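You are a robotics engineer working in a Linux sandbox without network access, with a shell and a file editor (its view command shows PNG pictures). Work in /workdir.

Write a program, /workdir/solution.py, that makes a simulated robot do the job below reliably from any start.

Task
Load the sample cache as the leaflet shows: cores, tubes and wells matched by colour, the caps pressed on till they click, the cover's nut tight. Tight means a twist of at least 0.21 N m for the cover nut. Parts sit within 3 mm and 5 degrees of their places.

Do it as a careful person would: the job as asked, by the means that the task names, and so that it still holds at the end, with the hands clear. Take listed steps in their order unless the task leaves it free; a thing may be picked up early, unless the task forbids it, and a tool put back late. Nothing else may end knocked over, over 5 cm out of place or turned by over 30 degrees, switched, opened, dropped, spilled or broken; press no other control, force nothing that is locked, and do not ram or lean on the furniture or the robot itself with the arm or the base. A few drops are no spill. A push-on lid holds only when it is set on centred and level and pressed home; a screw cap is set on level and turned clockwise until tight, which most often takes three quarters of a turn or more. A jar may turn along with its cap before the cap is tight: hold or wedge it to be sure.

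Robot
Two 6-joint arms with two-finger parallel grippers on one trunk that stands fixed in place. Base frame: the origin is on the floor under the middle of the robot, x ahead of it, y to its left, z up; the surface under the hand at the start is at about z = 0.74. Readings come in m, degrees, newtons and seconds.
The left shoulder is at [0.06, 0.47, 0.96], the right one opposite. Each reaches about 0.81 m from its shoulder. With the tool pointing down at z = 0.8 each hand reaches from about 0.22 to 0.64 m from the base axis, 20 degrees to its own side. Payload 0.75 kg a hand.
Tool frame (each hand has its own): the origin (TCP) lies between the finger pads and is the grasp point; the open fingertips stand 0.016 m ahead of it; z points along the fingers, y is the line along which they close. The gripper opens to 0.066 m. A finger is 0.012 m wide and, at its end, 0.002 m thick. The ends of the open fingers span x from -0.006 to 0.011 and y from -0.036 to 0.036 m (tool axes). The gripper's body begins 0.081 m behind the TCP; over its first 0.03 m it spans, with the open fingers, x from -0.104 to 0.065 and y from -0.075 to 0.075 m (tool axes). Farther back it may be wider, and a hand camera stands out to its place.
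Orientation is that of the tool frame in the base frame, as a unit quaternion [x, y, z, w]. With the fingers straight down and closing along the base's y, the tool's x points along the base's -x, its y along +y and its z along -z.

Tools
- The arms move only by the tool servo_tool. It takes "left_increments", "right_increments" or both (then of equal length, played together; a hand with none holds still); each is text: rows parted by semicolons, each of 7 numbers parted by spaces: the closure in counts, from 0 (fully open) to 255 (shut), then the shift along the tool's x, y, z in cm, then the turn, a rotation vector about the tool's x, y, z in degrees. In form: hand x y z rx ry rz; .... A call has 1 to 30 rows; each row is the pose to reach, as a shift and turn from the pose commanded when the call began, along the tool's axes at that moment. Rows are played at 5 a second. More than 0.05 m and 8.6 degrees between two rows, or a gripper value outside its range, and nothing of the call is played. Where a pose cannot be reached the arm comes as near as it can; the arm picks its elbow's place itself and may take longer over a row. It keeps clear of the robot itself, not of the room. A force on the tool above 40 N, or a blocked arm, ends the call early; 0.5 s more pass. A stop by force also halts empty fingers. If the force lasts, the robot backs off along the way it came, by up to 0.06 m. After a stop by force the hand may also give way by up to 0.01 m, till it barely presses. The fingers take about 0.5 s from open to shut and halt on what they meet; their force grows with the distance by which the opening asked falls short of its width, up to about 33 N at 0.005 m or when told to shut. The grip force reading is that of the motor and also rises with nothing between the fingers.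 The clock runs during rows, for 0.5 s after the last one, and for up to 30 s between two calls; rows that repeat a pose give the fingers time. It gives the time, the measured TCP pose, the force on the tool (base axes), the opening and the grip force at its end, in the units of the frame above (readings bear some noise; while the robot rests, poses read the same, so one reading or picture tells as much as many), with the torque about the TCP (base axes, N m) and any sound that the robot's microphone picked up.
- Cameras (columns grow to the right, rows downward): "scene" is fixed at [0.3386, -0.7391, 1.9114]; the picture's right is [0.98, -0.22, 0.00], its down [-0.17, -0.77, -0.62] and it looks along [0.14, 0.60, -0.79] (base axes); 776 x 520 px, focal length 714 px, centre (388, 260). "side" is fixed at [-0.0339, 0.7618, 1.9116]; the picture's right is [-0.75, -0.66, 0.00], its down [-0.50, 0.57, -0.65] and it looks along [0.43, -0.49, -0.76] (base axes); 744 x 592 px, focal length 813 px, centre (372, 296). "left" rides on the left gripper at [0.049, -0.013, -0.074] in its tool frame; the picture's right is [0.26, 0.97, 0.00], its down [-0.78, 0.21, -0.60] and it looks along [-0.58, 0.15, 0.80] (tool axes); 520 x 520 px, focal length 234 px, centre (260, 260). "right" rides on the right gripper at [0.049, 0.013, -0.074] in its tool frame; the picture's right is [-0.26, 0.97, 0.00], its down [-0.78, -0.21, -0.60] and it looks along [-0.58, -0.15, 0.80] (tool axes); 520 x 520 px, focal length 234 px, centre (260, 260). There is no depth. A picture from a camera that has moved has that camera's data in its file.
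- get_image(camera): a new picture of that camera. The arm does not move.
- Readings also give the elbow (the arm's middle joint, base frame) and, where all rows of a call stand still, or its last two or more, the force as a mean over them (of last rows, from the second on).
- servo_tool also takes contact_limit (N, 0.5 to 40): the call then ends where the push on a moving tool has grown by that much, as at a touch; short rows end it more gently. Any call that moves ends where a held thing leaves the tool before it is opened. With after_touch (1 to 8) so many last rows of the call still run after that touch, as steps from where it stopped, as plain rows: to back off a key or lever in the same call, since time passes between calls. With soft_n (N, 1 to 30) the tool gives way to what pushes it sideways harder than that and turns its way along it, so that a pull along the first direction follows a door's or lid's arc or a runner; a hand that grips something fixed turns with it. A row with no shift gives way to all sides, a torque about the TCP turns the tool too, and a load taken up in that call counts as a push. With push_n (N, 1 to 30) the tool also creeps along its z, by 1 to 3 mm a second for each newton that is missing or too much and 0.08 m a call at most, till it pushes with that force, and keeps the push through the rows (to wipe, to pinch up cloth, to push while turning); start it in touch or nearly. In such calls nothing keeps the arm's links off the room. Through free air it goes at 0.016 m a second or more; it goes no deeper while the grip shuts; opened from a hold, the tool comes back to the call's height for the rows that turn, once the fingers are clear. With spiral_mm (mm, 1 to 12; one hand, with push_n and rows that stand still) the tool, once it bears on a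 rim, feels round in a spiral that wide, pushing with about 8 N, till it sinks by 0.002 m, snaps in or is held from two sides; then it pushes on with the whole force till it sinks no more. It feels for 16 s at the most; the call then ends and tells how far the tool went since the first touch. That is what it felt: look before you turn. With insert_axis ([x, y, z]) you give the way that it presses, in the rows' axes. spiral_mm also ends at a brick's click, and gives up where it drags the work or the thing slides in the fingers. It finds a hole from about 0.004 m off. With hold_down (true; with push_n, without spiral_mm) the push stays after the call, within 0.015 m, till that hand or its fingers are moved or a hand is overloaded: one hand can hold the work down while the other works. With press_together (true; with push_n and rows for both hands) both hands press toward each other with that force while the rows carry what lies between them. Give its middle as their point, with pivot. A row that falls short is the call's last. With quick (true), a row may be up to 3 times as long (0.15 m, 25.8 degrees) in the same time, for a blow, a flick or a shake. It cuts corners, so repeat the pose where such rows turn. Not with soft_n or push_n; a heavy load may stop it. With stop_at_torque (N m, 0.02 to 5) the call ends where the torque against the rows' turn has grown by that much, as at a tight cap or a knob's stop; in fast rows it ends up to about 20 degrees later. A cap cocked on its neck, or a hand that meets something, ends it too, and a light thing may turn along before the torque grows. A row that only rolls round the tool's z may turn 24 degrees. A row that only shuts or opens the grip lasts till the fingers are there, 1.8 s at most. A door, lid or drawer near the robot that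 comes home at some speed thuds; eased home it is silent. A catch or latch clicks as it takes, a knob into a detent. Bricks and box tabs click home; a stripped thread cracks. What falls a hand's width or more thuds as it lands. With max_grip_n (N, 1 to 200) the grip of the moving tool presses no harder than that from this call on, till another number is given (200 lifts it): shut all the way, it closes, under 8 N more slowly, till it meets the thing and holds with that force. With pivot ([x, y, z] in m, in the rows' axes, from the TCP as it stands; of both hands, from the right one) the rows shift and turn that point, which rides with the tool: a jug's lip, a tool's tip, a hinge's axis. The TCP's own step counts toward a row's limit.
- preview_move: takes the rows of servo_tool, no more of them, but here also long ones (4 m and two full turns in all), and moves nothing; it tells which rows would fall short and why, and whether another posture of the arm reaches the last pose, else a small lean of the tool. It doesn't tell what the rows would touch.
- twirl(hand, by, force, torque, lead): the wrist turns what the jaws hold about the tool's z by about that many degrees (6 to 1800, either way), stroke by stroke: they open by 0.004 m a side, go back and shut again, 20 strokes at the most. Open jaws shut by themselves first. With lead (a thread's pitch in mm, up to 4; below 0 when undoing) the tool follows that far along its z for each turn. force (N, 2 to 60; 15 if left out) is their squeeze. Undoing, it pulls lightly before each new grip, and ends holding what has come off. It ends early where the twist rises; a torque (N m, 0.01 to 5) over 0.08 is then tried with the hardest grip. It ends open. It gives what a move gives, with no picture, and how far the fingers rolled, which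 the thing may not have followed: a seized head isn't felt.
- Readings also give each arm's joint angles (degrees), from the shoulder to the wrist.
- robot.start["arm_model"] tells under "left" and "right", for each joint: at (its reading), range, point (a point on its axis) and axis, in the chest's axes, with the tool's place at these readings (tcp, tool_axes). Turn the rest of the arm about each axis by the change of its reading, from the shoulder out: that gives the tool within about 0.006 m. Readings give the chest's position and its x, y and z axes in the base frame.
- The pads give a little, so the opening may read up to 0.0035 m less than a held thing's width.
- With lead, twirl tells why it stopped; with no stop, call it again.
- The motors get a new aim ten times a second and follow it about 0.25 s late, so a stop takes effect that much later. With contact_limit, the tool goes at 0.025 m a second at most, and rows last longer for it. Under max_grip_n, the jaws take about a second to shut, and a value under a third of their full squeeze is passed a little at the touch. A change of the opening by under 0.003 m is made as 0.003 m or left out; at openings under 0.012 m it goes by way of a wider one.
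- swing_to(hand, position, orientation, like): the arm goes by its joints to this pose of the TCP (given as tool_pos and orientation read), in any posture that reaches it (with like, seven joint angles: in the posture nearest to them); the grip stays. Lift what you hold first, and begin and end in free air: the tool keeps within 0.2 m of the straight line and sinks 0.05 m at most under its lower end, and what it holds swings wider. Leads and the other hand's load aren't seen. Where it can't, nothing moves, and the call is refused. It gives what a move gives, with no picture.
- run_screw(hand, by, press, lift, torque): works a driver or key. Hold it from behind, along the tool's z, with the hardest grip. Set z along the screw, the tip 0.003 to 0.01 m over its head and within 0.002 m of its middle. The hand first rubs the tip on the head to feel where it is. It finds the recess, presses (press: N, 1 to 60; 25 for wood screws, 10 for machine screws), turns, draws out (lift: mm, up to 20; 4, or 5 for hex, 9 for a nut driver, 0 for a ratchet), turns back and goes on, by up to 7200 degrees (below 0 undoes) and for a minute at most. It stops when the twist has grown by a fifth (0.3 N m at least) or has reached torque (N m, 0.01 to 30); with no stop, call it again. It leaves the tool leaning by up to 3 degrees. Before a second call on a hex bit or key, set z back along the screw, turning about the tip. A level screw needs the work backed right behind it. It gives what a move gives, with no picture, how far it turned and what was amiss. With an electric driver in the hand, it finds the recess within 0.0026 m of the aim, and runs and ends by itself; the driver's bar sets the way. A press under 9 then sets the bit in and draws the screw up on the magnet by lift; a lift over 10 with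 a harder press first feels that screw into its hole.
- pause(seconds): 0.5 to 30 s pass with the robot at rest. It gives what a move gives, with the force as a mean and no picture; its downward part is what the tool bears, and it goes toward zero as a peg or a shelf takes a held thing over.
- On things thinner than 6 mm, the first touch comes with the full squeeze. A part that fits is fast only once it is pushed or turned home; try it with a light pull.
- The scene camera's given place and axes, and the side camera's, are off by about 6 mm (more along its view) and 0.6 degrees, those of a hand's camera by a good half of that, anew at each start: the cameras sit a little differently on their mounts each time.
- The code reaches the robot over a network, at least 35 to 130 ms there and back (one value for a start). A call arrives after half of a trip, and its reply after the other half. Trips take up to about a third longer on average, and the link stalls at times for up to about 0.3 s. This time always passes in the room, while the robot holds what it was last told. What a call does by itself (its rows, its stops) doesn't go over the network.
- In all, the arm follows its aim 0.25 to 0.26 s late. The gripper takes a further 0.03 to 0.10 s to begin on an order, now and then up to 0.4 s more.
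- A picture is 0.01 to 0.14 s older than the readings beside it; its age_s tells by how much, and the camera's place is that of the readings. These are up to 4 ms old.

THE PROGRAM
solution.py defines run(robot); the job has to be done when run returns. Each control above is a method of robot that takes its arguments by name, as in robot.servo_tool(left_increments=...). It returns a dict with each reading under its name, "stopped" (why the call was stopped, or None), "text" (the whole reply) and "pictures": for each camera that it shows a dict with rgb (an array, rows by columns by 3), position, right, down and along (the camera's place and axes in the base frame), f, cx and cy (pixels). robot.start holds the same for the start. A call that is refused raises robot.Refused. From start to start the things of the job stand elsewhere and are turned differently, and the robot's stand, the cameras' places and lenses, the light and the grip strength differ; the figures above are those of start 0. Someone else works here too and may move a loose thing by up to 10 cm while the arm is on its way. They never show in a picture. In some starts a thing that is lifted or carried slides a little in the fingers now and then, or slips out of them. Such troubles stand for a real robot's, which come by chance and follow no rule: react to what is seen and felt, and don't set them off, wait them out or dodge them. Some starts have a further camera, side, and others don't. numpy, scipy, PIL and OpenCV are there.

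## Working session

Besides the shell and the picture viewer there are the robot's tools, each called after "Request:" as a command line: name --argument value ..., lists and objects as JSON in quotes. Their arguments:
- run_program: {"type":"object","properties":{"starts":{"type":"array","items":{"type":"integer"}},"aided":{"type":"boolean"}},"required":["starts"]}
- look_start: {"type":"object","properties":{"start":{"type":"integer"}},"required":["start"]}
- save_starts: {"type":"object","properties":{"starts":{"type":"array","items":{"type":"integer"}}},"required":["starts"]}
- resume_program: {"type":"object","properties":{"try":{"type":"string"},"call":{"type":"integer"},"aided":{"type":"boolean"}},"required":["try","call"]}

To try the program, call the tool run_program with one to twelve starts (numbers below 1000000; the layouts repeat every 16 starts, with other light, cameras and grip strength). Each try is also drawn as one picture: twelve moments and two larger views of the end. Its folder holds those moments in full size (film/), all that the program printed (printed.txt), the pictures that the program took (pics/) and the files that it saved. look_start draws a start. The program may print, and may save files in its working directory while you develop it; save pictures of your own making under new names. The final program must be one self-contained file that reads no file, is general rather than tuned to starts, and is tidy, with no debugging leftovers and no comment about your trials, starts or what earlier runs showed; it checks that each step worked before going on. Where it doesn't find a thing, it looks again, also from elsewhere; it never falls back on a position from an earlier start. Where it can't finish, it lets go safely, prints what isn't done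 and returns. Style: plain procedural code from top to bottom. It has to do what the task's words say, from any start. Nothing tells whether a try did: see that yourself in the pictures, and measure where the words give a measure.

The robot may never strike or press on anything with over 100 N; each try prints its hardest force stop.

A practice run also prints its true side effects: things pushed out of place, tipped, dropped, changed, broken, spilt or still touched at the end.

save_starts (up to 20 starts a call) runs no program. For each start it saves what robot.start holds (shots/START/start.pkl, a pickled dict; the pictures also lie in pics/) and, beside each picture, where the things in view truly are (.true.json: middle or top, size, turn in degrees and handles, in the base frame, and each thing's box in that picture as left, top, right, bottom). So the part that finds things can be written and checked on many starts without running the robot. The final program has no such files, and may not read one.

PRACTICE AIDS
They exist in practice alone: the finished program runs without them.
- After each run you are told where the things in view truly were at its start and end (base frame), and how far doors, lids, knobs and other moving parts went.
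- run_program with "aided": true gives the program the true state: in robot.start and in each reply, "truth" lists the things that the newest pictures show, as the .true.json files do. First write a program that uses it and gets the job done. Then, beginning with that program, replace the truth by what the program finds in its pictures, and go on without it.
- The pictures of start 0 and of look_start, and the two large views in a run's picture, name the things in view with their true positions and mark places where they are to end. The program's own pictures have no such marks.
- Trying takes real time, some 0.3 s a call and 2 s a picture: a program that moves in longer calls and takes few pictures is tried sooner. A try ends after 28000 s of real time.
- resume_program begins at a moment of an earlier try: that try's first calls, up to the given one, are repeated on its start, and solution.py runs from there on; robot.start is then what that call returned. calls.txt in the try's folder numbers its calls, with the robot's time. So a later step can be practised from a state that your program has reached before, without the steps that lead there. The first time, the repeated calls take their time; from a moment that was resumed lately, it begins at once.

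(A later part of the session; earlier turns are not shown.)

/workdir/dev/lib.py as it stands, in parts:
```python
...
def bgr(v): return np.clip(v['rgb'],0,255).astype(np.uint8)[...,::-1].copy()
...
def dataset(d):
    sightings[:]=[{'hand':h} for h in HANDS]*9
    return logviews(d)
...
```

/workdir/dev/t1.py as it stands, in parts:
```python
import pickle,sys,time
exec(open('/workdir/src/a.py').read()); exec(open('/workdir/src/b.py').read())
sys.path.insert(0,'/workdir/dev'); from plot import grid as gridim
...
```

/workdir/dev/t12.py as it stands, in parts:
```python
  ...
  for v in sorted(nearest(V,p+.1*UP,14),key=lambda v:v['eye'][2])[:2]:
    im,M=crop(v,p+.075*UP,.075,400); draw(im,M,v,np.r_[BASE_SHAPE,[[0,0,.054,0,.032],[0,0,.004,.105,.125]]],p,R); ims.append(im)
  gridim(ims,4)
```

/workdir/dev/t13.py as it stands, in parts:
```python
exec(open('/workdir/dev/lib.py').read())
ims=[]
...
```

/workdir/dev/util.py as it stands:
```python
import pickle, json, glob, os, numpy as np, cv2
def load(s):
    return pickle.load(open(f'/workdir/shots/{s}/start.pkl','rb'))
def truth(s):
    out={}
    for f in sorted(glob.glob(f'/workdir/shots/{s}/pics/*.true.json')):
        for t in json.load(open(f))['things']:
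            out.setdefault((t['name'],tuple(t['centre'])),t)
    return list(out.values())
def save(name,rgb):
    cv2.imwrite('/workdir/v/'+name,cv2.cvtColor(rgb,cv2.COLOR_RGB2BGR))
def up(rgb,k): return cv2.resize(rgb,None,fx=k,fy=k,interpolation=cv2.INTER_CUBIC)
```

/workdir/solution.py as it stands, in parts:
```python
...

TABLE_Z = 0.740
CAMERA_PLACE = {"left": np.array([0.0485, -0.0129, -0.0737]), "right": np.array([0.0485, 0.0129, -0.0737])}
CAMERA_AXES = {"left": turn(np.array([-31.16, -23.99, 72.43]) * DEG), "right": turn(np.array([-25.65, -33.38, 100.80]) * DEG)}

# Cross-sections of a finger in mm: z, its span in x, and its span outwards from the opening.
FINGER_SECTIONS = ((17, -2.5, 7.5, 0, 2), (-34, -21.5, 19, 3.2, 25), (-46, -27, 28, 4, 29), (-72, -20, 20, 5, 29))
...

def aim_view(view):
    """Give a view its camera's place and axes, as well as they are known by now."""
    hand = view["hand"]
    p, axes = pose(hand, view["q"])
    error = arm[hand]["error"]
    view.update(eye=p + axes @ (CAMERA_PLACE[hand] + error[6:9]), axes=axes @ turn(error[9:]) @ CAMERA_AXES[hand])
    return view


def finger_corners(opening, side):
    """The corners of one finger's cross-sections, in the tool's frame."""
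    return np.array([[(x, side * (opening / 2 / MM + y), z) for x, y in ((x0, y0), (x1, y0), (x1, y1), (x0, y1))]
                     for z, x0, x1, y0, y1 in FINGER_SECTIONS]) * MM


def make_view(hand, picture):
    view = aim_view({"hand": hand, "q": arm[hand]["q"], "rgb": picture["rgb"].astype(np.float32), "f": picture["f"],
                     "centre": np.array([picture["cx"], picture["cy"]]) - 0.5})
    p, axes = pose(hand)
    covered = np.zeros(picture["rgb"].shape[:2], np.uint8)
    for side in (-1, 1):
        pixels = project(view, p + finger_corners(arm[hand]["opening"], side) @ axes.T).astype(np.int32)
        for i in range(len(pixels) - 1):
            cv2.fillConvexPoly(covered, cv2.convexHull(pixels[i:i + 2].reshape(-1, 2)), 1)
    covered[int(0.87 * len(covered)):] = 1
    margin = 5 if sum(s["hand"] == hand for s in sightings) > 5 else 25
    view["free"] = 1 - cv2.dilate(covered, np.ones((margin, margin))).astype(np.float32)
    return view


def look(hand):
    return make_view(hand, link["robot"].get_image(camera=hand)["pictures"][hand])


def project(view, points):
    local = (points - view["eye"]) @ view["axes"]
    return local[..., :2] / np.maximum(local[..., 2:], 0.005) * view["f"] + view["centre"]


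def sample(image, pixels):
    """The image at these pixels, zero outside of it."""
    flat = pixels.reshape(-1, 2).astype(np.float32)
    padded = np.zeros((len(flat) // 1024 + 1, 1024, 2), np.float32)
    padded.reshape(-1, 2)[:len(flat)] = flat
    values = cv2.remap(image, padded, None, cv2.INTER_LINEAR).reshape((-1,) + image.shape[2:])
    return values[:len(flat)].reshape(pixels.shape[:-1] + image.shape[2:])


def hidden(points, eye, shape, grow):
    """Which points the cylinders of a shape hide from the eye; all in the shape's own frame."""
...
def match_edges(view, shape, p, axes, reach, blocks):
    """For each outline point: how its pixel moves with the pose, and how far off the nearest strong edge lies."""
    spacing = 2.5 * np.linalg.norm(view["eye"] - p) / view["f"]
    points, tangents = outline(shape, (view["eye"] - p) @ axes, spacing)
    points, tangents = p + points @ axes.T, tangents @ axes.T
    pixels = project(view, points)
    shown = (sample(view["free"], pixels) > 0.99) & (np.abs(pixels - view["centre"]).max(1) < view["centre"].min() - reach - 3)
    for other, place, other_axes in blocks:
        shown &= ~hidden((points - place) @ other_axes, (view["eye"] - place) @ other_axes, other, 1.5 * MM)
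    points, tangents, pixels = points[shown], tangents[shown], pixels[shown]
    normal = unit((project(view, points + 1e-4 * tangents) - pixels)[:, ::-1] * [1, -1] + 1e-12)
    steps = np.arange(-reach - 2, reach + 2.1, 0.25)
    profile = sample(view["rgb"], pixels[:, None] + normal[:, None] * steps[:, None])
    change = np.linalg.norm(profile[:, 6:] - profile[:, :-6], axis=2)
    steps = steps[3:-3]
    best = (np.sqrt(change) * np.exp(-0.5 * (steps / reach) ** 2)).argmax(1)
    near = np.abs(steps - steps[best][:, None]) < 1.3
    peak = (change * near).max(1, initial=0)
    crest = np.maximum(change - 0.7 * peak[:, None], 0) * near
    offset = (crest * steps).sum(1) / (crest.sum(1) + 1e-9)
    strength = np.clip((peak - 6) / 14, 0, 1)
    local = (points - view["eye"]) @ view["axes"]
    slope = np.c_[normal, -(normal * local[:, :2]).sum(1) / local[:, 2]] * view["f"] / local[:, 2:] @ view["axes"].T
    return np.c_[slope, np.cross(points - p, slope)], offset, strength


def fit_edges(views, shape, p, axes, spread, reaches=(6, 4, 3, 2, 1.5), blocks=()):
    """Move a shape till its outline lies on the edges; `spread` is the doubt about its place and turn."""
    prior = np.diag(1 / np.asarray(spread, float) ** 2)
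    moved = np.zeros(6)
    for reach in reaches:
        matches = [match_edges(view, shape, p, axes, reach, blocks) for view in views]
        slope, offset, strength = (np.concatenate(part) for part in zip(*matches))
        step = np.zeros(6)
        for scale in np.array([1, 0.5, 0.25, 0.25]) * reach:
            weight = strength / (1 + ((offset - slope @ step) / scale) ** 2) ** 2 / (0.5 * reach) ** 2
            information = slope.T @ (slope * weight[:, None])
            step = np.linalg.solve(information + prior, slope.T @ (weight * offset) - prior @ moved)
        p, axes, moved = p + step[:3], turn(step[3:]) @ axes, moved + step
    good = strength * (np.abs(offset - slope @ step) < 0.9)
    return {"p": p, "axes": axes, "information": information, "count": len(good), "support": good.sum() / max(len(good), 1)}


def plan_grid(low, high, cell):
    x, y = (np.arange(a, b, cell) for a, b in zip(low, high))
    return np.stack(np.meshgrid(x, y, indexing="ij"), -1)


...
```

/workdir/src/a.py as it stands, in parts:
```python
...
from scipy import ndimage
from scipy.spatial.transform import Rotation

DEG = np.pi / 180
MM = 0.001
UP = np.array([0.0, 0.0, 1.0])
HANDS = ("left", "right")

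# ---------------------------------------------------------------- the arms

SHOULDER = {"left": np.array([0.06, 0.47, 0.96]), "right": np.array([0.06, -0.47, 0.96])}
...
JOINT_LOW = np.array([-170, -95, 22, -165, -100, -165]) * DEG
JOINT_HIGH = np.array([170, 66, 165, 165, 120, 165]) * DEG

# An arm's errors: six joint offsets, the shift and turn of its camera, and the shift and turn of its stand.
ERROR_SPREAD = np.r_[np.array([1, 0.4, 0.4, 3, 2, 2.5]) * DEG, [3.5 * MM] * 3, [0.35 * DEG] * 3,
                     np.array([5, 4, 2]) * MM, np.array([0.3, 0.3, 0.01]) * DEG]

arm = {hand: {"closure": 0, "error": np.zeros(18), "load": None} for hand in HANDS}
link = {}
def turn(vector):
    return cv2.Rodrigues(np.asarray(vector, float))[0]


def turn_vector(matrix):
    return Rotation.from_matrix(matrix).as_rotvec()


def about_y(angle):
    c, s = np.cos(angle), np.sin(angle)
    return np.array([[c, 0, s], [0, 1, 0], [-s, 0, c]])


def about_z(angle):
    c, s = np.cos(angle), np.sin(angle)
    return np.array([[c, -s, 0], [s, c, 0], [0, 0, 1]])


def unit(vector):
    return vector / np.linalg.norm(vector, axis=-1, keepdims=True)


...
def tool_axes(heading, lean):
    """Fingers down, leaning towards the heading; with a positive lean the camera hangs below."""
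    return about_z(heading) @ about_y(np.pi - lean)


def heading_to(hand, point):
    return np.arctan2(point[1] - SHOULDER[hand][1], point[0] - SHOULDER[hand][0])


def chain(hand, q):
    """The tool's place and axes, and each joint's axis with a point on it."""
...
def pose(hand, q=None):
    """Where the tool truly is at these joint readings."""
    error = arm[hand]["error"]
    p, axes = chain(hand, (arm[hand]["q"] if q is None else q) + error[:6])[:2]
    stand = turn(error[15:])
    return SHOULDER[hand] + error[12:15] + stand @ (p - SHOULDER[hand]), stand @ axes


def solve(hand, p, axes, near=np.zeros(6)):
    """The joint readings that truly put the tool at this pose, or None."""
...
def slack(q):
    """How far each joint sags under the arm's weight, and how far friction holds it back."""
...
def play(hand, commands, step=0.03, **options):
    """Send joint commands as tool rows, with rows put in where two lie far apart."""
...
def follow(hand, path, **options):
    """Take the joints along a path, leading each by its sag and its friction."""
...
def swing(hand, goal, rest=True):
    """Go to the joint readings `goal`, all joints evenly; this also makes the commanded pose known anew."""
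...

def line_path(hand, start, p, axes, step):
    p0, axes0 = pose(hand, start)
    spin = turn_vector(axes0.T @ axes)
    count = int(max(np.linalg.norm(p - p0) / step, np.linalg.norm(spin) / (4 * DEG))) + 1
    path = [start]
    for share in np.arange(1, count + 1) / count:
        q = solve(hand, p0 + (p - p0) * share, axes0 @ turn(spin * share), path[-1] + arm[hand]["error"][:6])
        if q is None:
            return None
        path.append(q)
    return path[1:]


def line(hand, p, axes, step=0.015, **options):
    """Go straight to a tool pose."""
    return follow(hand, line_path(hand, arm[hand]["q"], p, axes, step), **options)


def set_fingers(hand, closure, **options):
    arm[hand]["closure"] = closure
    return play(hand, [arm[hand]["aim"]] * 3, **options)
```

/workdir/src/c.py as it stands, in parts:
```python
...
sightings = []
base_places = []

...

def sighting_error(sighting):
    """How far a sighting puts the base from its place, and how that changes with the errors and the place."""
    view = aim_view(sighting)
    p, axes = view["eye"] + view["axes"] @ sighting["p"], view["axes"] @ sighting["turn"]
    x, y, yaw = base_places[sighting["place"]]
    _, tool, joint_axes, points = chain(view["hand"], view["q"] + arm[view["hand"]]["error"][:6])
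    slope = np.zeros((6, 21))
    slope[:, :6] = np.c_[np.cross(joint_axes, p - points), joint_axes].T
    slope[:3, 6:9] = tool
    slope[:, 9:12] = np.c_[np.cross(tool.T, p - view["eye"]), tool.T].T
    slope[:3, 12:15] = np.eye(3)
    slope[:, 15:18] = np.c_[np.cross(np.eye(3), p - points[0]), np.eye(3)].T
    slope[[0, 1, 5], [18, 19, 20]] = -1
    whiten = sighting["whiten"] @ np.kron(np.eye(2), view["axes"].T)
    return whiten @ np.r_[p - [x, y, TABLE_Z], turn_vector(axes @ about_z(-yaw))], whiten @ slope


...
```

View /workdir/v/a.png

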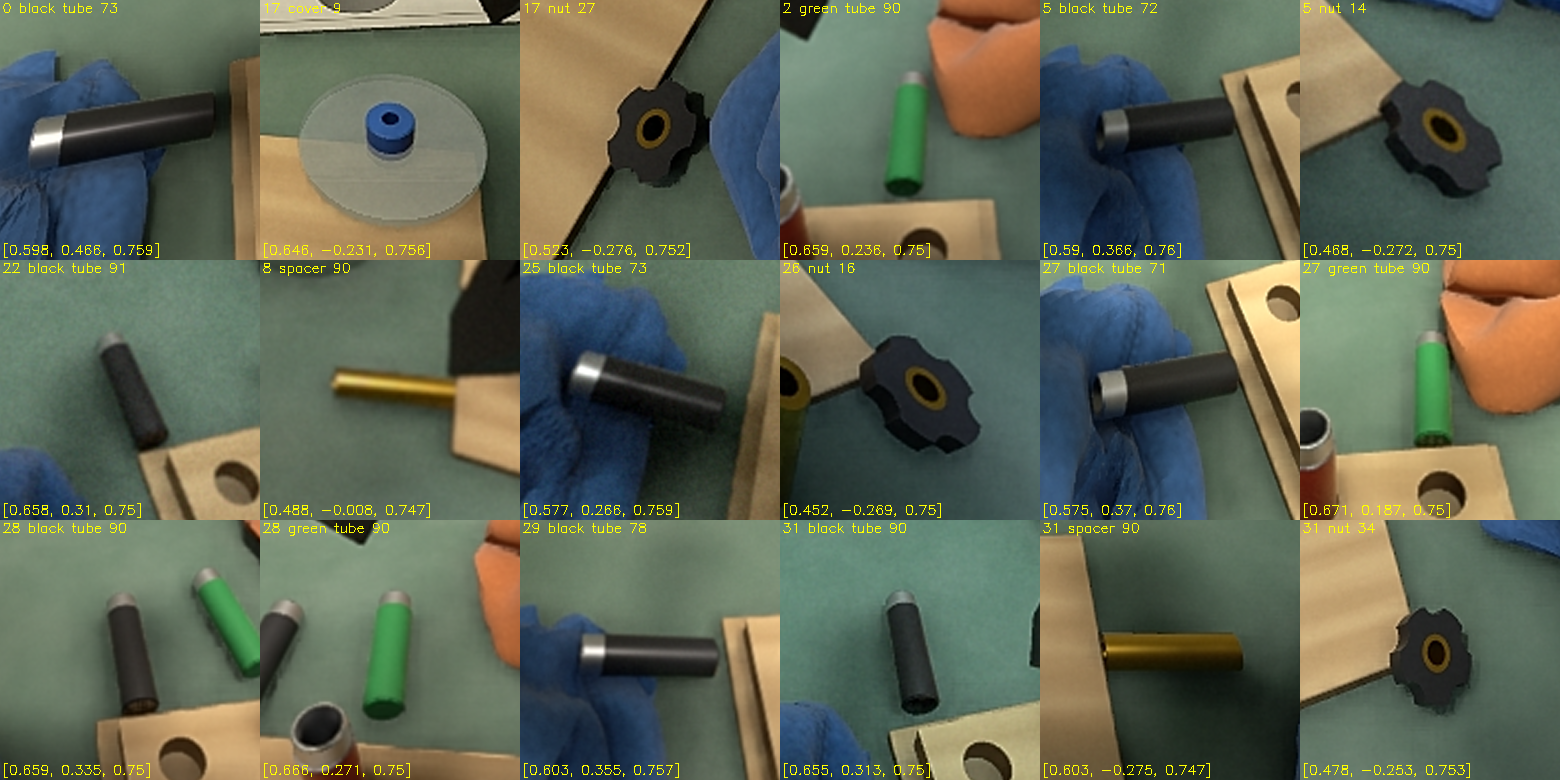

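```bash
cd /workdir; python3 - <<'E'
a=open('src/a.py').read()
a=a.replace("from scipy.spatial.transform","from scipy.spatial import cKDTree\nfrom scipy.spatial.transform")
a=a.replace('''HANDS = ("left", "right")
''','''HANDS = ("left", "right")
OTHER = {"left": "right", "right": "left"}
''')
a=a.replace(''', "load": None} for''','''} for''')
a=a[:a.index('def line_path')]+'''def line(hand, p, axes, step=0.015, **options):
    """Go straight to a tool pose, as far as the arm reaches."""
    path = [arm[hand]["q"]]
    p0, axes0 = pose(hand)
    spin = turn_vector(axes0.T @ axes)
    count = int(max(np.linalg.norm(p - p0) / step, np.linalg.norm(spin) / (4 * DEG))) + 1
    for share in np.arange(1, count + 1) / count:
        q = solve(hand, p0 + (p - p0) * share, axes0 @ turn(spin * share), path[-1])
        if q is not None and np.abs(q - path[-1]).max() < 45 * DEG:
            path.append(q)
    return follow(hand, path[1:] or path, **options)


def press(hand, q, point, force):
    """The command that holds the joints at q while the hand pushes with this force at this point."""
    _, _, axes, points = chain(hand, q)
    give = np.cross(axes, point - points) @ force / STIFFNESS
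    sag, friction = slack(q)
    return q - sag + give + np.clip(give, -friction, friction)


def set_fingers(hand, opening, **options):
    arm[hand]["closure"] = int(np.clip(255 * (1 - opening / FULL_OPENING), 0, 255))
    return play(hand, [arm[hand]["aim"]] * 2, **options)
'''
a=a.replace('''JOINT_HIGH = np.array([170, 66, 165, 165, 120, 165]) * DEG
''','''JOINT_HIGH = np.array([170, 66, 165, 165, 120, 165]) * DEG
STIFFNESS = np.array([80, 260, 280, 170, 170, 170])
FULL_OPENING = 0.066
''')
open('src/a.py','w').write(a)

b=open('src/b.py').read()
i,j=b.index('# Cross-sections of a finger'),b.index('def aim_view')
b=b[:i]+b[j:]
b=b.replace("TABLE_Z = 0.740\n","")
i,j=b.index('def finger_corners'),b.index('def look(')
b=b[:i]+'''def make_view(hand, picture):
    """A picture with its camera's pose, and with a mask of what neither hand hides."""
    view = aim_view({"hand": hand, "q": arm[hand]["q"], "rgb": picture["rgb"], "f": picture["f"],
                     "centre": np.array([picture["cx"], picture["cy"]]) - 0.5})
    covered = np.zeros(picture["rgb"].shape[:2], np.uint8)
    for owner in HANDS:
        p, axes = pose(owner)
        for piece in hand_pieces(arm[owner]["opening"])[:6 if owner == hand else None]:
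            corners = p + piece @ axes.T
            if ((corners - view["eye"]) @ view["axes"][:, 2]).max() > 0.02:
                cv2.fillConvexPoly(covered, cv2.convexHull(project(view, corners).astype(np.int32)), 1)
    covered[int(0.87 * len(covered)):] = 1
    margin = 5 if sum(s["hand"] == hand for s in sightings) > 5 else 25
    view["free"] = 1 - cv2.dilate(covered, np.ones((margin, margin)))
    return view


'''+b[j:]
b=b.replace("return values[:len(flat)].reshape(pixels.shape[:-1] + image.shape[2:])","return values[:len(flat)].reshape(pixels.shape[:-1] + image.shape[2:]).astype(np.float32)")
b=b.replace('''    for other, place, other_axes in blocks:
        shown &= ~hidden((points - place) @ other_axes, (view["eye"] - place) @ other_axes, other, 1.5 * MM)
''','''    shown &= points[:, 2] > floor_at(points) - 3 * MM
    for body, place, body_axes in blocks:
        shown &= ~hidden((points - place) @ body_axes, (view["eye"] - place) @ body_axes, body, 1 * MM)
''')
b=b.replace('''    prior = np.diag(1 / np.asarray(spread, float) ** 2)
''','''    spread = np.diag(spread) if np.ndim(spread) == 1 else spread
    prior = np.linalg.inv(spread @ spread.T)
''')
open('src/c.py.new','w').write(b)
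E
git init -q . 2>/dev/null; mv src/c.py src/d.py; mv src/c.py.new src/c.py
cat > src/b.py <<'E'


# ---------------------------------------------------------------- the things and the room between them

TABLE_Z = 0.740
COLOURS = ("red", "green", "black")

# A shape is a list of parallel cylinders: x, y, radius, bottom, top. SHAPES are what is seen, BODIES what is touched.
WELLS = {colour: 35 * MM * about_z(i * 120 * DEG)[:, 0] for i, colour in enumerate(COLOURS)}
SHAPES = {kind: np.array(rows) * MM for kind, rows in {
    "base": [[0, 0, 54, 32, 32], [0, 0, 4, 32, 105]] + [[*well[:2] / MM, 16.4, 32.55, 32.55] for well in WELLS.values()],
    "tube": [[0, 0, 9.6, 0, 59.3], [0, 0, 9.4, 59.3, 70.4], [0, 0, 7.2, 70.4, 70.4]],
    "core": [[0, 0, 5.8, 0, 58]],
    "cap": [[0, 0, 12, 0, 23.8]],
    "spacer": [[0, 0, 7.9, 0, 61.3], [0, 0, 4.2, 61.3, 61.3]],
    "cover": [[0, 0, 50, 4, 4], [0, 0, 12.5, 4, 16.3], [0, 0, 4.2, 16.3, 16.3]],
    "nut": [[0, 0, 16.5, 16, 16], [0, 0, 6.5, 16, 16], [0, 0, 4.2, 16, 16]]}.items()}
BODIES = {kind: np.array(rows) * MM for kind, rows in {
    "base": [[0, 0, 54, 0, 32], [0, 0, 4, 32, 125]], "tube": [[0, 0, 9.6, 0, 70.4]], "core": [[0, 0, 5.8, 0, 58]],
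    "cap": [[0, 0, 12, 0, 23.8]], "spacer": [[0, 0, 7.9, 0, 61.3]], "cover": [[0, 0, 50, 0, 4], [0, 0, 12.5, 4, 16.3]],
    "nut": [[0, 0, 16.5, 0, 16]]}.items()}
LENGTH = {kind: body[-1, 4] for kind, body in BODIES.items()}
WIDTH = {kind: 2 * body[-1, 2] for kind, body in BODIES.items()}
BASE_HEIGHT = BODIES["base"][0, 4]

# The hand in mm. A finger's cross-sections: z, the span in x and the span outwards from the opening. Then its boxes.
FINGER_SECTIONS = ((17, -2.5, 7.5, 0, 2), (-34, -21.5, 19, 3.2, 25), (-46, -27, 28, 4, 29), (-72, -20, 20, 5, 29))
HAND_BOXES = (((-24, 24), (-77, 77), (-102, -71)), ((30, 65), (-36, 36), (-100, -67)),
              ((-116, -20), (-28, 28), (-138, -91)), ((-42, 30), (-40, 40), (-215, -100)))

MAP_LOW, MAP_HIGH, MAP_CELL = np.array([0.1, -0.65]), np.array([0.85, 0.65]), 2.5 * MM

# A part has a kind and a pose; the pose is in the room, in a hand or on the base, as its "frame" says.
parts = []
base_places = []
room = {}


def base_pose():
    x, y, yaw = base_places[-1]
    return np.array([x, y, TABLE_Z]), about_z(yaw)


def part_pose(part):
    if part["frame"] == "room":
        return part["p"], part["axes"]
    p, axes = base_pose() if part["frame"] == "base" else pose(part["frame"])
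    return p + axes @ part["p"], axes @ part["axes"]


def put(part, frame, p, axes):
    """Note a part's pose in the room as one that rides with this frame."""
    origin, frame_axes = part_pose({"frame": frame, "p": np.zeros(3), "axes": np.eye(3)})
    part.update(frame=frame, p=(p - origin) @ frame_axes, axes=frame_axes.T @ axes)


def load_of(hand):
    return next((part for part in parts if part["frame"] == hand), None)


def axes_along(direction):
    """Axes with z along this direction and y level."""
    return about_z(np.arctan2(direction[1], direction[0])) @ about_y(np.arccos(np.clip(direction[2], -1, 1)))


def bodies(skip=None):
    """The body and pose of the base and of every part."""
    found = [(BODIES[part["kind"]], *part_pose(part)) for part in parts if part is not skip]
    return found + [(BODIES["base"], *base_pose())] if base_places else found


def floor_at(points):
    if "floor" not in room:
        return np.full(points.shape[:-1], TABLE_Z)
    cells = np.clip(np.rint((points[..., :2] - MAP_LOW) / MAP_CELL).astype(int), 0, np.array(room["floor"].shape) - 1)
    return room["floor"][cells[..., 0], cells[..., 1]]


def hand_pieces(opening):
    """The hand as convex pieces of eight corners each, in the tool's frame; the first six are the fingers."""
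    pieces = []
    for side in (-1, 1):
        sections = [[(x, side * (opening / 2 / MM + y), z) for x in (x0, x1) for y in (y0, y1)] for z, x0, x1, y0, y1 in FINGER_SECTIONS]
        pieces += [near + far for near, far in zip(sections, sections[1:])]
    pieces += [[(x, y, z) for z in zs for x in xs for y in ys] for xs, ys, zs in HAND_BOXES]
    return np.array(pieces) * MM


def hand_points(opening):
    """Points all over the hand's surface, close together on the fingers."""
    points = []
    for i, piece in enumerate(hand_pieces(opening)):
        corners = piece.reshape(2, 2, 2, 3)
        spacing = np.array([4, 9, 9] if i < 6 else [14, 14, 14]) * MM
        counts = (np.linalg.norm(piece[[4, 2, 1]] - piece[0], axis=1) / spacing).astype(int) + 2
        shares = np.stack(np.meshgrid(*[np.linspace(0, 1, n) for n in counts], indexing="ij"), -1).reshape(-1, 3)
        shares = shares[(shares % 1 == 0).any(1)]
        a, b, c = (np.c_[1 - share, share] for share in shares.T)
        points.append(np.einsum("na,nb,nc,abcd->nd", a, b, c, corners))
    return np.vstack(points)


def body_points(body):
    angles = np.arange(12) * 30 * DEG
    return np.array([(radius * np.cos(a), radius * np.sin(a), z) for _, _, radius, bottom, top in body
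                     for z in np.linspace(bottom, top, 4) for a in angles])


def distance_to(points, body, p, axes):
    """How far each point lies outside of a body; below zero inside."""
    local = (points - p) @ axes
    off_axis = np.hypot(local[..., 0], local[..., 1])
    nearest = np.inf
    for _, _, radius, bottom, top in body:
        out, over = off_axis - radius, np.maximum(bottom - local[..., 2], local[..., 2] - top)
        nearest = np.minimum(nearest, np.where((out > 0) & (over > 0), np.hypot(out, over), np.maximum(out, over)))
    return nearest


def surroundings(hand, skip=None, with_other=True):
    """What a hand has to keep clear of."""
    p, axes = pose(OTHER[hand])
    other = cKDTree(p + hand_points(arm[OTHER[hand]]["opening"]) @ axes.T) if with_other else None
    return bodies(skip), other


def clearance(points, around):
    """The least room round these points; room over the floor counts threefold, as it is better known."""
    solids, other = around
    least = 3 * (points[:, 2] - floor_at(points)).min()
    low = points[points[:, 2] < TABLE_Z + 0.25]
    if len(low):
        corner, far_corner = low.min(0), low.max(0)
        for body, p, axes in solids:
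            middle = p + axes[:, 2] * body[-1, 4] / 2
            if np.linalg.norm(middle - np.clip(middle, corner, far_corner)) < np.hypot(body[0, 2], body[-1, 4] / 2) + 0.02:
                least = min(least, distance_to(low, body, p, axes).min())
    if other is not None:
        least = min(least, other.query(points[::3], distance_upper_bound=0.06)[0].min() - 0.025)
    return least
E
sed -i 's/BASE_SHAPE/SHAPES["base"]/g' src/*.py
python3 - <<'E'
d=open('/workdir/src/d.py').read()
i,j=d.index('base_places = []'),d.index('def sighting_error')
d=d[:i]+'\n\n'+d[j:]
open('/workdir/src/d.py','w').write(d)
E
python3 -c "
exec(open('dev/lib.py').read())
print(len(hand_points(.03)))
t=time.time(); V=dataset('009_start22'); print(time.time()-t)
gridim([cv2.resize(np.where(v['free'][...,None]>0,bgr(v),bgr(v)//2+np.uint8([0,0,100])),(390,390)) for v in V[:16:2]],4)"
```

```text
1484
0.6887631416320801
```

View /workdir/v/a.png

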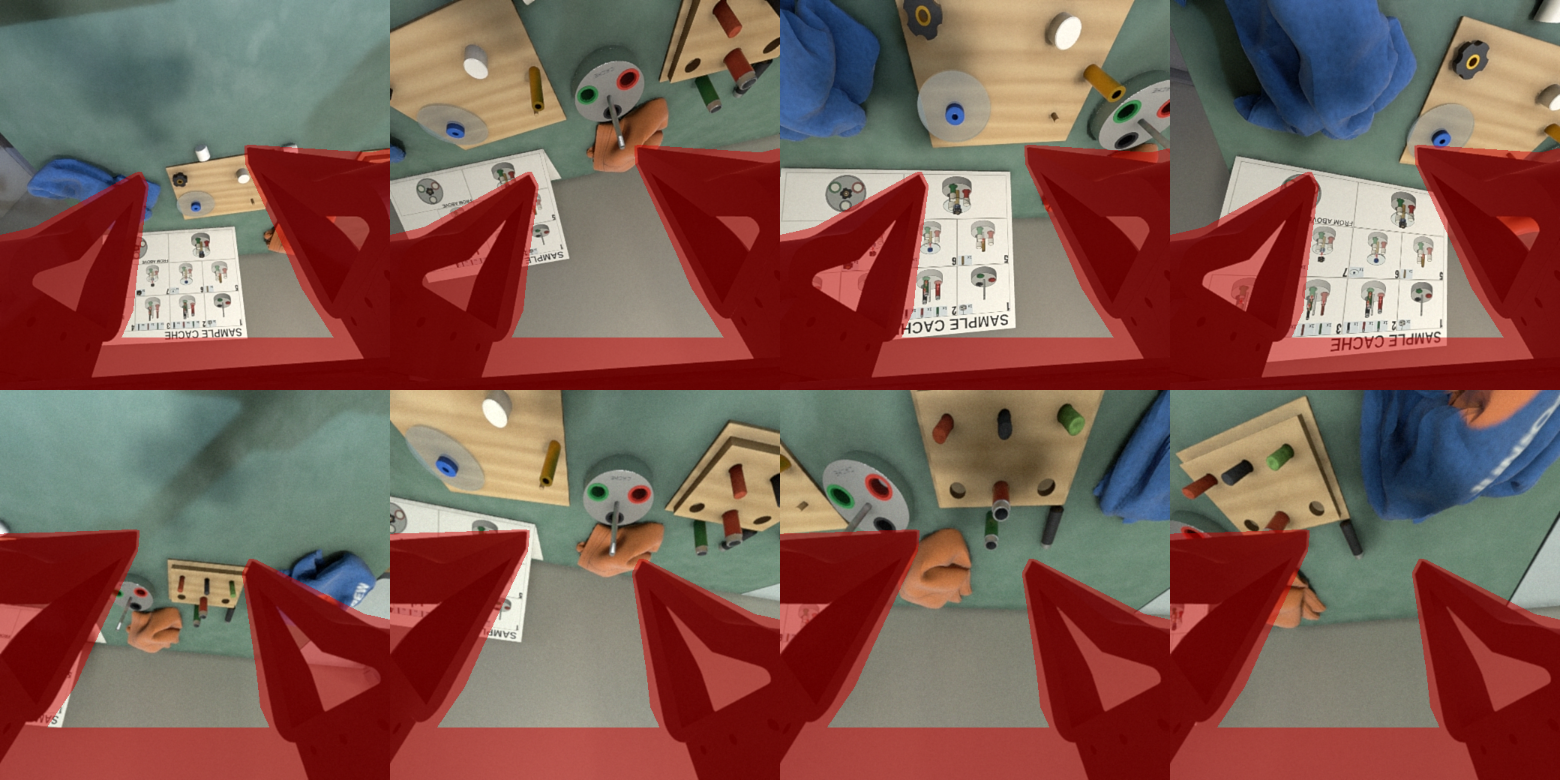

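```bash
cd /workdir; cat > src/e.py <<'E'


# ---------------------------------------------------------------- getting about

HOME = np.array([0.30, 0.0, TABLE_Z])
SIDE = {"left": 1, "right": -1}
ROOMY, TIGHT = 6 * MM, 2 * MM


def hand_body(hand, opening=None):
    """Points of the hand and of what it holds, in the tool's frame."""
    points = hand_points(arm[hand]["opening"] if opening is None else opening)
    load = load_of(hand)
    return points if load is None else np.vstack([points, load["p"] + body_points(BODIES[load["kind"]]) @ load["axes"].T])


def placed(hand, q, body):
    p, axes = pose(hand, q)
    return p + body @ axes.T


def raised(hand, q, height):
    """The joints for the same pose so much higher, drawn in a little where the arm is too short."""
    p, axes = pose(hand, q)
    inward = unit((SHOULDER[hand] - p) * [1, 1, 0])
    for pull in (0, 0.1, 0.2, 0.4, 0.7):
        higher = solve(hand, p + height * (UP + pull * inward), axes, q)
        if higher is not None and np.abs(higher - q).max() < 50 * DEG and higher[4] * np.sign(q[4]) > 10 * DEG:
            return higher
    return None


def lifted(hand, q, height):
    """As raised, but by the shoulder alone where the wrist would have to flip."""
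    if height <= 0:
        return q
    higher = raised(hand, q, height)
    return q - [0, height / np.linalg.norm((pose(hand, q)[0] - SHOULDER[hand])[:2]), 0, 0, 0, 0] if higher is None else higher


def route(hand, goal):
    """Two poses to swing between, over the present one and over the goal; and the room on that way."""
    body, around = hand_body(hand)[::2], surroundings(hand, load_of(hand))
    best = None
    for level in TABLE_Z + np.array([0.075, 0.11, 0.15, 0.19, 0.24]):
        a, b = (lifted(hand, q, level - placed(hand, q, body)[:, 2].min()) for q in (arm[hand]["q"], goal))
        steps = np.linspace(a, b, int(np.abs(b - a).max() / (3 * DEG)) + 2)
        least = min(clearance(placed(hand, q, body), around) for q in steps)
        if best is None or least > best[2] + 3 * MM:
            best = a, b, least
        if least > 15 * MM:
            break
    return best


def travel(hand, goal, rest=True):
    """Go up, across and down to the joint readings `goal`; the other arm makes way if it has to."""
    a, b, least = route(hand, goal)
    if least < 15 * MM and not arm[OTHER[hand]].get("parked"):
        park(OTHER[hand])
        a, b, least = route(hand, goal)
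    arm[hand]["parked"] = False
    if a is not arm[hand]["q"] and line(hand, *pose(hand, a), step=0.025)["stopped"]:
        return False
    if not swing(hand, b, rest and b is goal):
        return False
    return b is goal or not line(hand, *pose(hand, goal), step=0.02)["stopped"]


def park(hand):
    if not arm[hand].get("parked"):
        p = np.array([0.29, 0.36 * SIDE[hand], 1.0])
        a, b, _ = route(hand, solve(hand, p, tool_axes(heading_to(hand, p), 0)))
        if a is not arm[hand]["q"]:
            line(hand, *pose(hand, a), step=0.025)
        swing(hand, b, False)
        arm[hand]["parked"] = True


def strain(q):
    """A cost for postures that are stretched, twisted or near a straight wrist, on the scale of room round the hand."""
    degrees = np.abs(q) / DEG
    return (max(42 - degrees[2], 0) * 0.1 + max(40 - degrees[4], 0) * 0.08 + degrees[3] * 0.008 + degrees[5] * 0.003) * MM


def best_pose(hand, choices, body, around, roomy=ROOMY, tight=TIGHT):
    """Of the choices (cost, place, axes), the one with the most room for its cost: its score and its joints."""
    reached = []
    for cost, p, axes in choices:
        if axes[2, 2] < -0.55 and abs(axes[2, 1]) < 0.21:
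            q = solve(hand, p, axes)
            if q is not None and abs(q[4]) > 18 * DEG:
                reached.append((cost + strain(q), q))
    best = -np.inf, None
    for cost, q in sorted(reached, key=lambda entry: entry[0]):
        if roomy - cost <= best[0]:
            break
        least = min(clearance(placed(hand, q, body), around), roomy)
        if least >= tight and least - cost > best[0] and raised(hand, q, 0.025) is not None:
            best = least - cost, q
    return best


def viewpoint(hand, target, heading, distance, height, skip=None):
    """Joints that bring the camera about so far from the target and so high over it, looking along about this heading."""
    choices = []
    for swerve in np.arange(-180, 180, 12) * DEG:
        for farther in (1, 1.25):
            eye = target + farther * (height * UP - distance * about_z(heading + swerve)[:, 0])
            line_of_sight = target + np.outer([-0.015, 0, 0.015], UP)
            covered = sum(hidden((line_of_sight - p) @ axes, (eye - p) @ axes, body, 3 * MM).sum() for body, p, axes in bodies(skip))
            for less in (0, 14 * DEG):
                axes = tool_axes(heading + swerve, np.arctan2(distance, height) - 24 * DEG - less)
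                cost = (abs(swerve) * 5 + less * 4 + (farther - 1) * 8 + covered * 2) * MM
                choices.append((cost, eye - axes @ CAMERA_PLACE[hand], axes))
    return best_pose(hand, choices, hand_body(hand)[::2], surroundings(hand, load_of(hand)), 25 * MM, 15 * MM)[1]


# ---------------------------------------------------------------- choosing grips

# The part's axis crosses the fingers here, near their tips; and so far below the part's top, best first.
GRIP_POINT = np.array([0, 0, 12]) * MM
GRIP_DEPTHS = {"tube": (15, 10), "core": (12,), "cap": (14, 10), "spacer": (15,), "cover": (6,), "nut": (8.5,)}
SPINS = [about_z(angle) for angle in np.arange(0, 360, 10) * DEG]


def tool_choices(grip, targets):
    """The tool poses that bring a part held as `grip` to one of the targets (cost, place, axes), spun at will."""
    choices = []
    for cost, p, part_axes in targets:
        for spin in SPINS:
            axes = part_axes @ spin @ grip["axes"].T
            choices.append((cost, p - axes @ grip["p"], axes))
    return choices


def grips(part, leans):
    """Ways to hold a part, each as its pose in the tool's frame, cheapest first."""
    kind, found = part["kind"], []
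    depths = list(GRIP_DEPTHS[kind])
    if not upright(part) and LENGTH[kind] > 0.03:
        depths += [LENGTH[kind] / MM * share for share in (0.4, 0.55, 0.7, 0.85)]
    for lean in leans:
        for rank, depth in enumerate(depths):
            axes = tool_axes(0, lean * DEG).T
            cost = (0.025 * abs(min(abs(lean), 180 - abs(lean)) - 12) + 0.6 * (lean < 0) + 0.3 * rank) * MM
            found.append({"cost": cost, "axes": axes, "p": GRIP_POINT - axes[:, 2] * (LENGTH[kind] - depth * MM)})
    return sorted(found, key=lambda grip: grip["cost"])


def upright(part):
    return part_pose(part)[1][2, 2] > np.cos(5 * DEG)


def pick_pose(hand, part, grip, around):
    lifts = (0,) if upright(part) else (0, 2 * MM, 4 * MM)
    targets = [(0.4 * lift, part["p"] + lift * UP, axes_along(part["axes"][:, 2])) for lift in lifts]
    return best_pose(hand, tool_choices(grip, targets), hand_points(WIDTH[part["kind"]] + 10 * MM), around)


def drop_pose(hand, kind, grip, targets, around):
    return best_pose(hand, tool_choices(grip, targets), hand_points(WIDTH[kind] + 7 * MM), around)


def plan_move(part, targets, leans, hands=HANDS):
    """The hand, the grip and the joints to pick a part with so that it can be put at one of the targets, or None."""
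    best = {"score": -np.inf}
    for hand in sorted(hands, key=lambda h: np.linalg.norm(part["p"] - SHOULDER[h])):
        if np.linalg.norm((part["p"] - SHOULDER[hand])[:2]) > 0.8:
            continue
        around = bodies(part), None
        for grip in grips(part, leans):
            if ROOMY - grip["cost"] <= best["score"] + 0.5 * MM:
                break
            score, q = pick_pose(hand, part, grip, around)
            if score - grip["cost"] > best["score"]:
                score = min(score, drop_pose(hand, part["kind"], grip, targets, around)[0]) - grip["cost"]
                if score > best["score"]:
                    best = {"score": score, "hand": hand, "grip": grip, "q": q}
    return best if "hand" in best else None
E
python3 - <<'E'
b=open('/workdir/src/b.py').read()
b=b.replace('''def surroundings(hand, skip=None, with_other=True):
    """What a hand has to keep clear of."""
    p, axes = pose(OTHER[hand])
    other = cKDTree(p + hand_points(arm[OTHER[hand]]["opening"]) @ axes.T) if with_other else None
    return bodies(skip), other
''','''def surroundings(hand, skip=None):
    """What a hand has to keep clear of: the things, and the other hand."""
    p, axes = pose(OTHER[hand])
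    return bodies(skip), cKDTree(p + hand_points(arm[OTHER[hand]]["opening"]) @ axes.T)
''')
open('/workdir/src/b.py','w').write(b)
E
cat > dev/truthparts.py <<'E'
NAMES={'red tube':('tube','red'),'green tube':('tube','green'),'black tube':('tube','black'),'red sandstone core':('core','red'),'green olivine core':('core','green'),'black basalt core':('core','black'),'seal cap':('cap',None),'brass spacer':('spacer',None),'cache cover':('cover',None),'cover nut':('nut',None)}
def parts_from_truth(T,off):
    parts[:]=[]; G=plan_grid(MAP_LOW,MAP_HIGH,MAP_CELL); F=np.full(G.shape[:2],TABLE_Z); F[G[...,0]<.2]=.83
    for t in T:
        c=np.array(t['centre'])+off
        if t['name'] in NAMES:
            k,col=NAMES[t['name']]; parts.append(dict(kind=k,colour=col,frame='room',p=c-UP*LENGTH[k]/2,axes=np.eye(3)))
        if t['name'] in ('core holder','cap board'):
            L=(G-c[:2])@about_z(t['yaw']*DEG)[:2,:2]; F[(np.abs(L)<np.array(t['size'][:2])/2+.002).all(-1)]=.764 if 'core' in t['name'] else .748
    room['floor']=F
E
cat > dev/t14.py <<'E'
exec(open('/workdir/dev/lib.py').read()); exec(open('dev/truthparts.py').read())
for h in HANDS: arm[h].update(q=np.zeros(6),opening=.066)
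for s,yaw in ((7,0),(7,20),(7,40),(7,60),(7,80),(7,100)):
    parts_from_truth(truth(s),0); base_places[:]=[np.array([.30,0,yaw*DEG])]; wells=list(COLOURS); out=[]; t=time.time()
    for kind in ('tube','core','cap','spacer','cover','nut'):
        for part in [p for p in parts if p['kind']==kind]:
            w=WELLS[part['colour'] or wells.pop()] if kind in ('tube','core','cap') else np.zeros(3)
            seat,drops={'tube':(7,(0,5,10,15)),'core':(10,(32,38,44)),'cap':(62,(0,)),'spacer':(32,(5,15,25,35)),'cover':(93.3,(0,)),'nut':(122,(0,))}[kind]
            b,R=base_pose(); p=b+R@w+seat*MM*UP
            pl=plan_move(part,[((d-drops[0])*.1*MM,p+d*MM*UP,np.eye(3)) for d in drops],[0] if kind=='nut' else range(-45,50,5))
            out.append('%s %s'%(kind,'%s%.1f/%d'%(pl['hand'][0],pl['score']/MM,np.degrees(np.arctan2(-pl['grip']['axes'][0,2],-pl['grip']['axes'][2,2]))) if pl else None))
            put(part,'base',p,np.eye(3))
    print(yaw,round(time.time()-t,1),' | '.join(out))
E
python3 dev/t14.py
```

```text
0 0.9 tube l5.7/9 | tube l5.7/9 | tube l5.9/9 | core l5.3/0 | core l5.2/0 | core l5.3/9 | cap r5.9/9 | cap r5.7/9 | cap r5.7/9 | spacer r5.0/29 | cover r5.9/9 | nut r5.7/0
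20 0.8 tube l5.8/9 | tube l5.7/9 | tube l5.9/9 | core l5.3/9 | core l5.2/15 | core l5.3/9 | cap r5.9/9 | cap r5.6/9 | cap r5.8/9 | spacer r5.0/29 | cover r5.9/9 | nut r5.7/0
40 0.7 tube l5.9/9 | tube l5.7/9 | tube l5.9/9 | core l5.3/9 | core l5.3/15 | core l5.3/9 | cap r5.9/9 | cap r5.7/9 | cap r5.9/9 | spacer r5.0/29 | cover r5.9/9 | nut r5.7/0
60 0.7 tube l5.9/9 | tube l5.8/9 | tube l5.8/9 | core l5.3/9 | core l5.3/15 | core l5.3/15 | cap r5.8/9 | cap r5.8/9 | cap r5.9/9 | spacer r5.0/29 | cover r5.9/9 | nut r5.7/0
80 0.6 tube l5.9/9 | tube l5.9/9 | tube l5.7/9 | core l5.3/9 | core l5.3/9 | core l5.3/15 | cap r5.7/9 | cap r5.9/9 | cap r5.9/9 | spacer r5.0/29 | cover r5.9/9 | nut r5.7/0
100 0.8 tube l5.8/9 | tube l5.9/9 | tube l5.7/9 | core l5.2/9 | core l5.3/9 | core l5.2/15 | cap r5.6/9 | cap r5.9/9 | cap r5.8/9 | spacer r5.0/29 | cover r5.9/9 | nut r5.7/0
```

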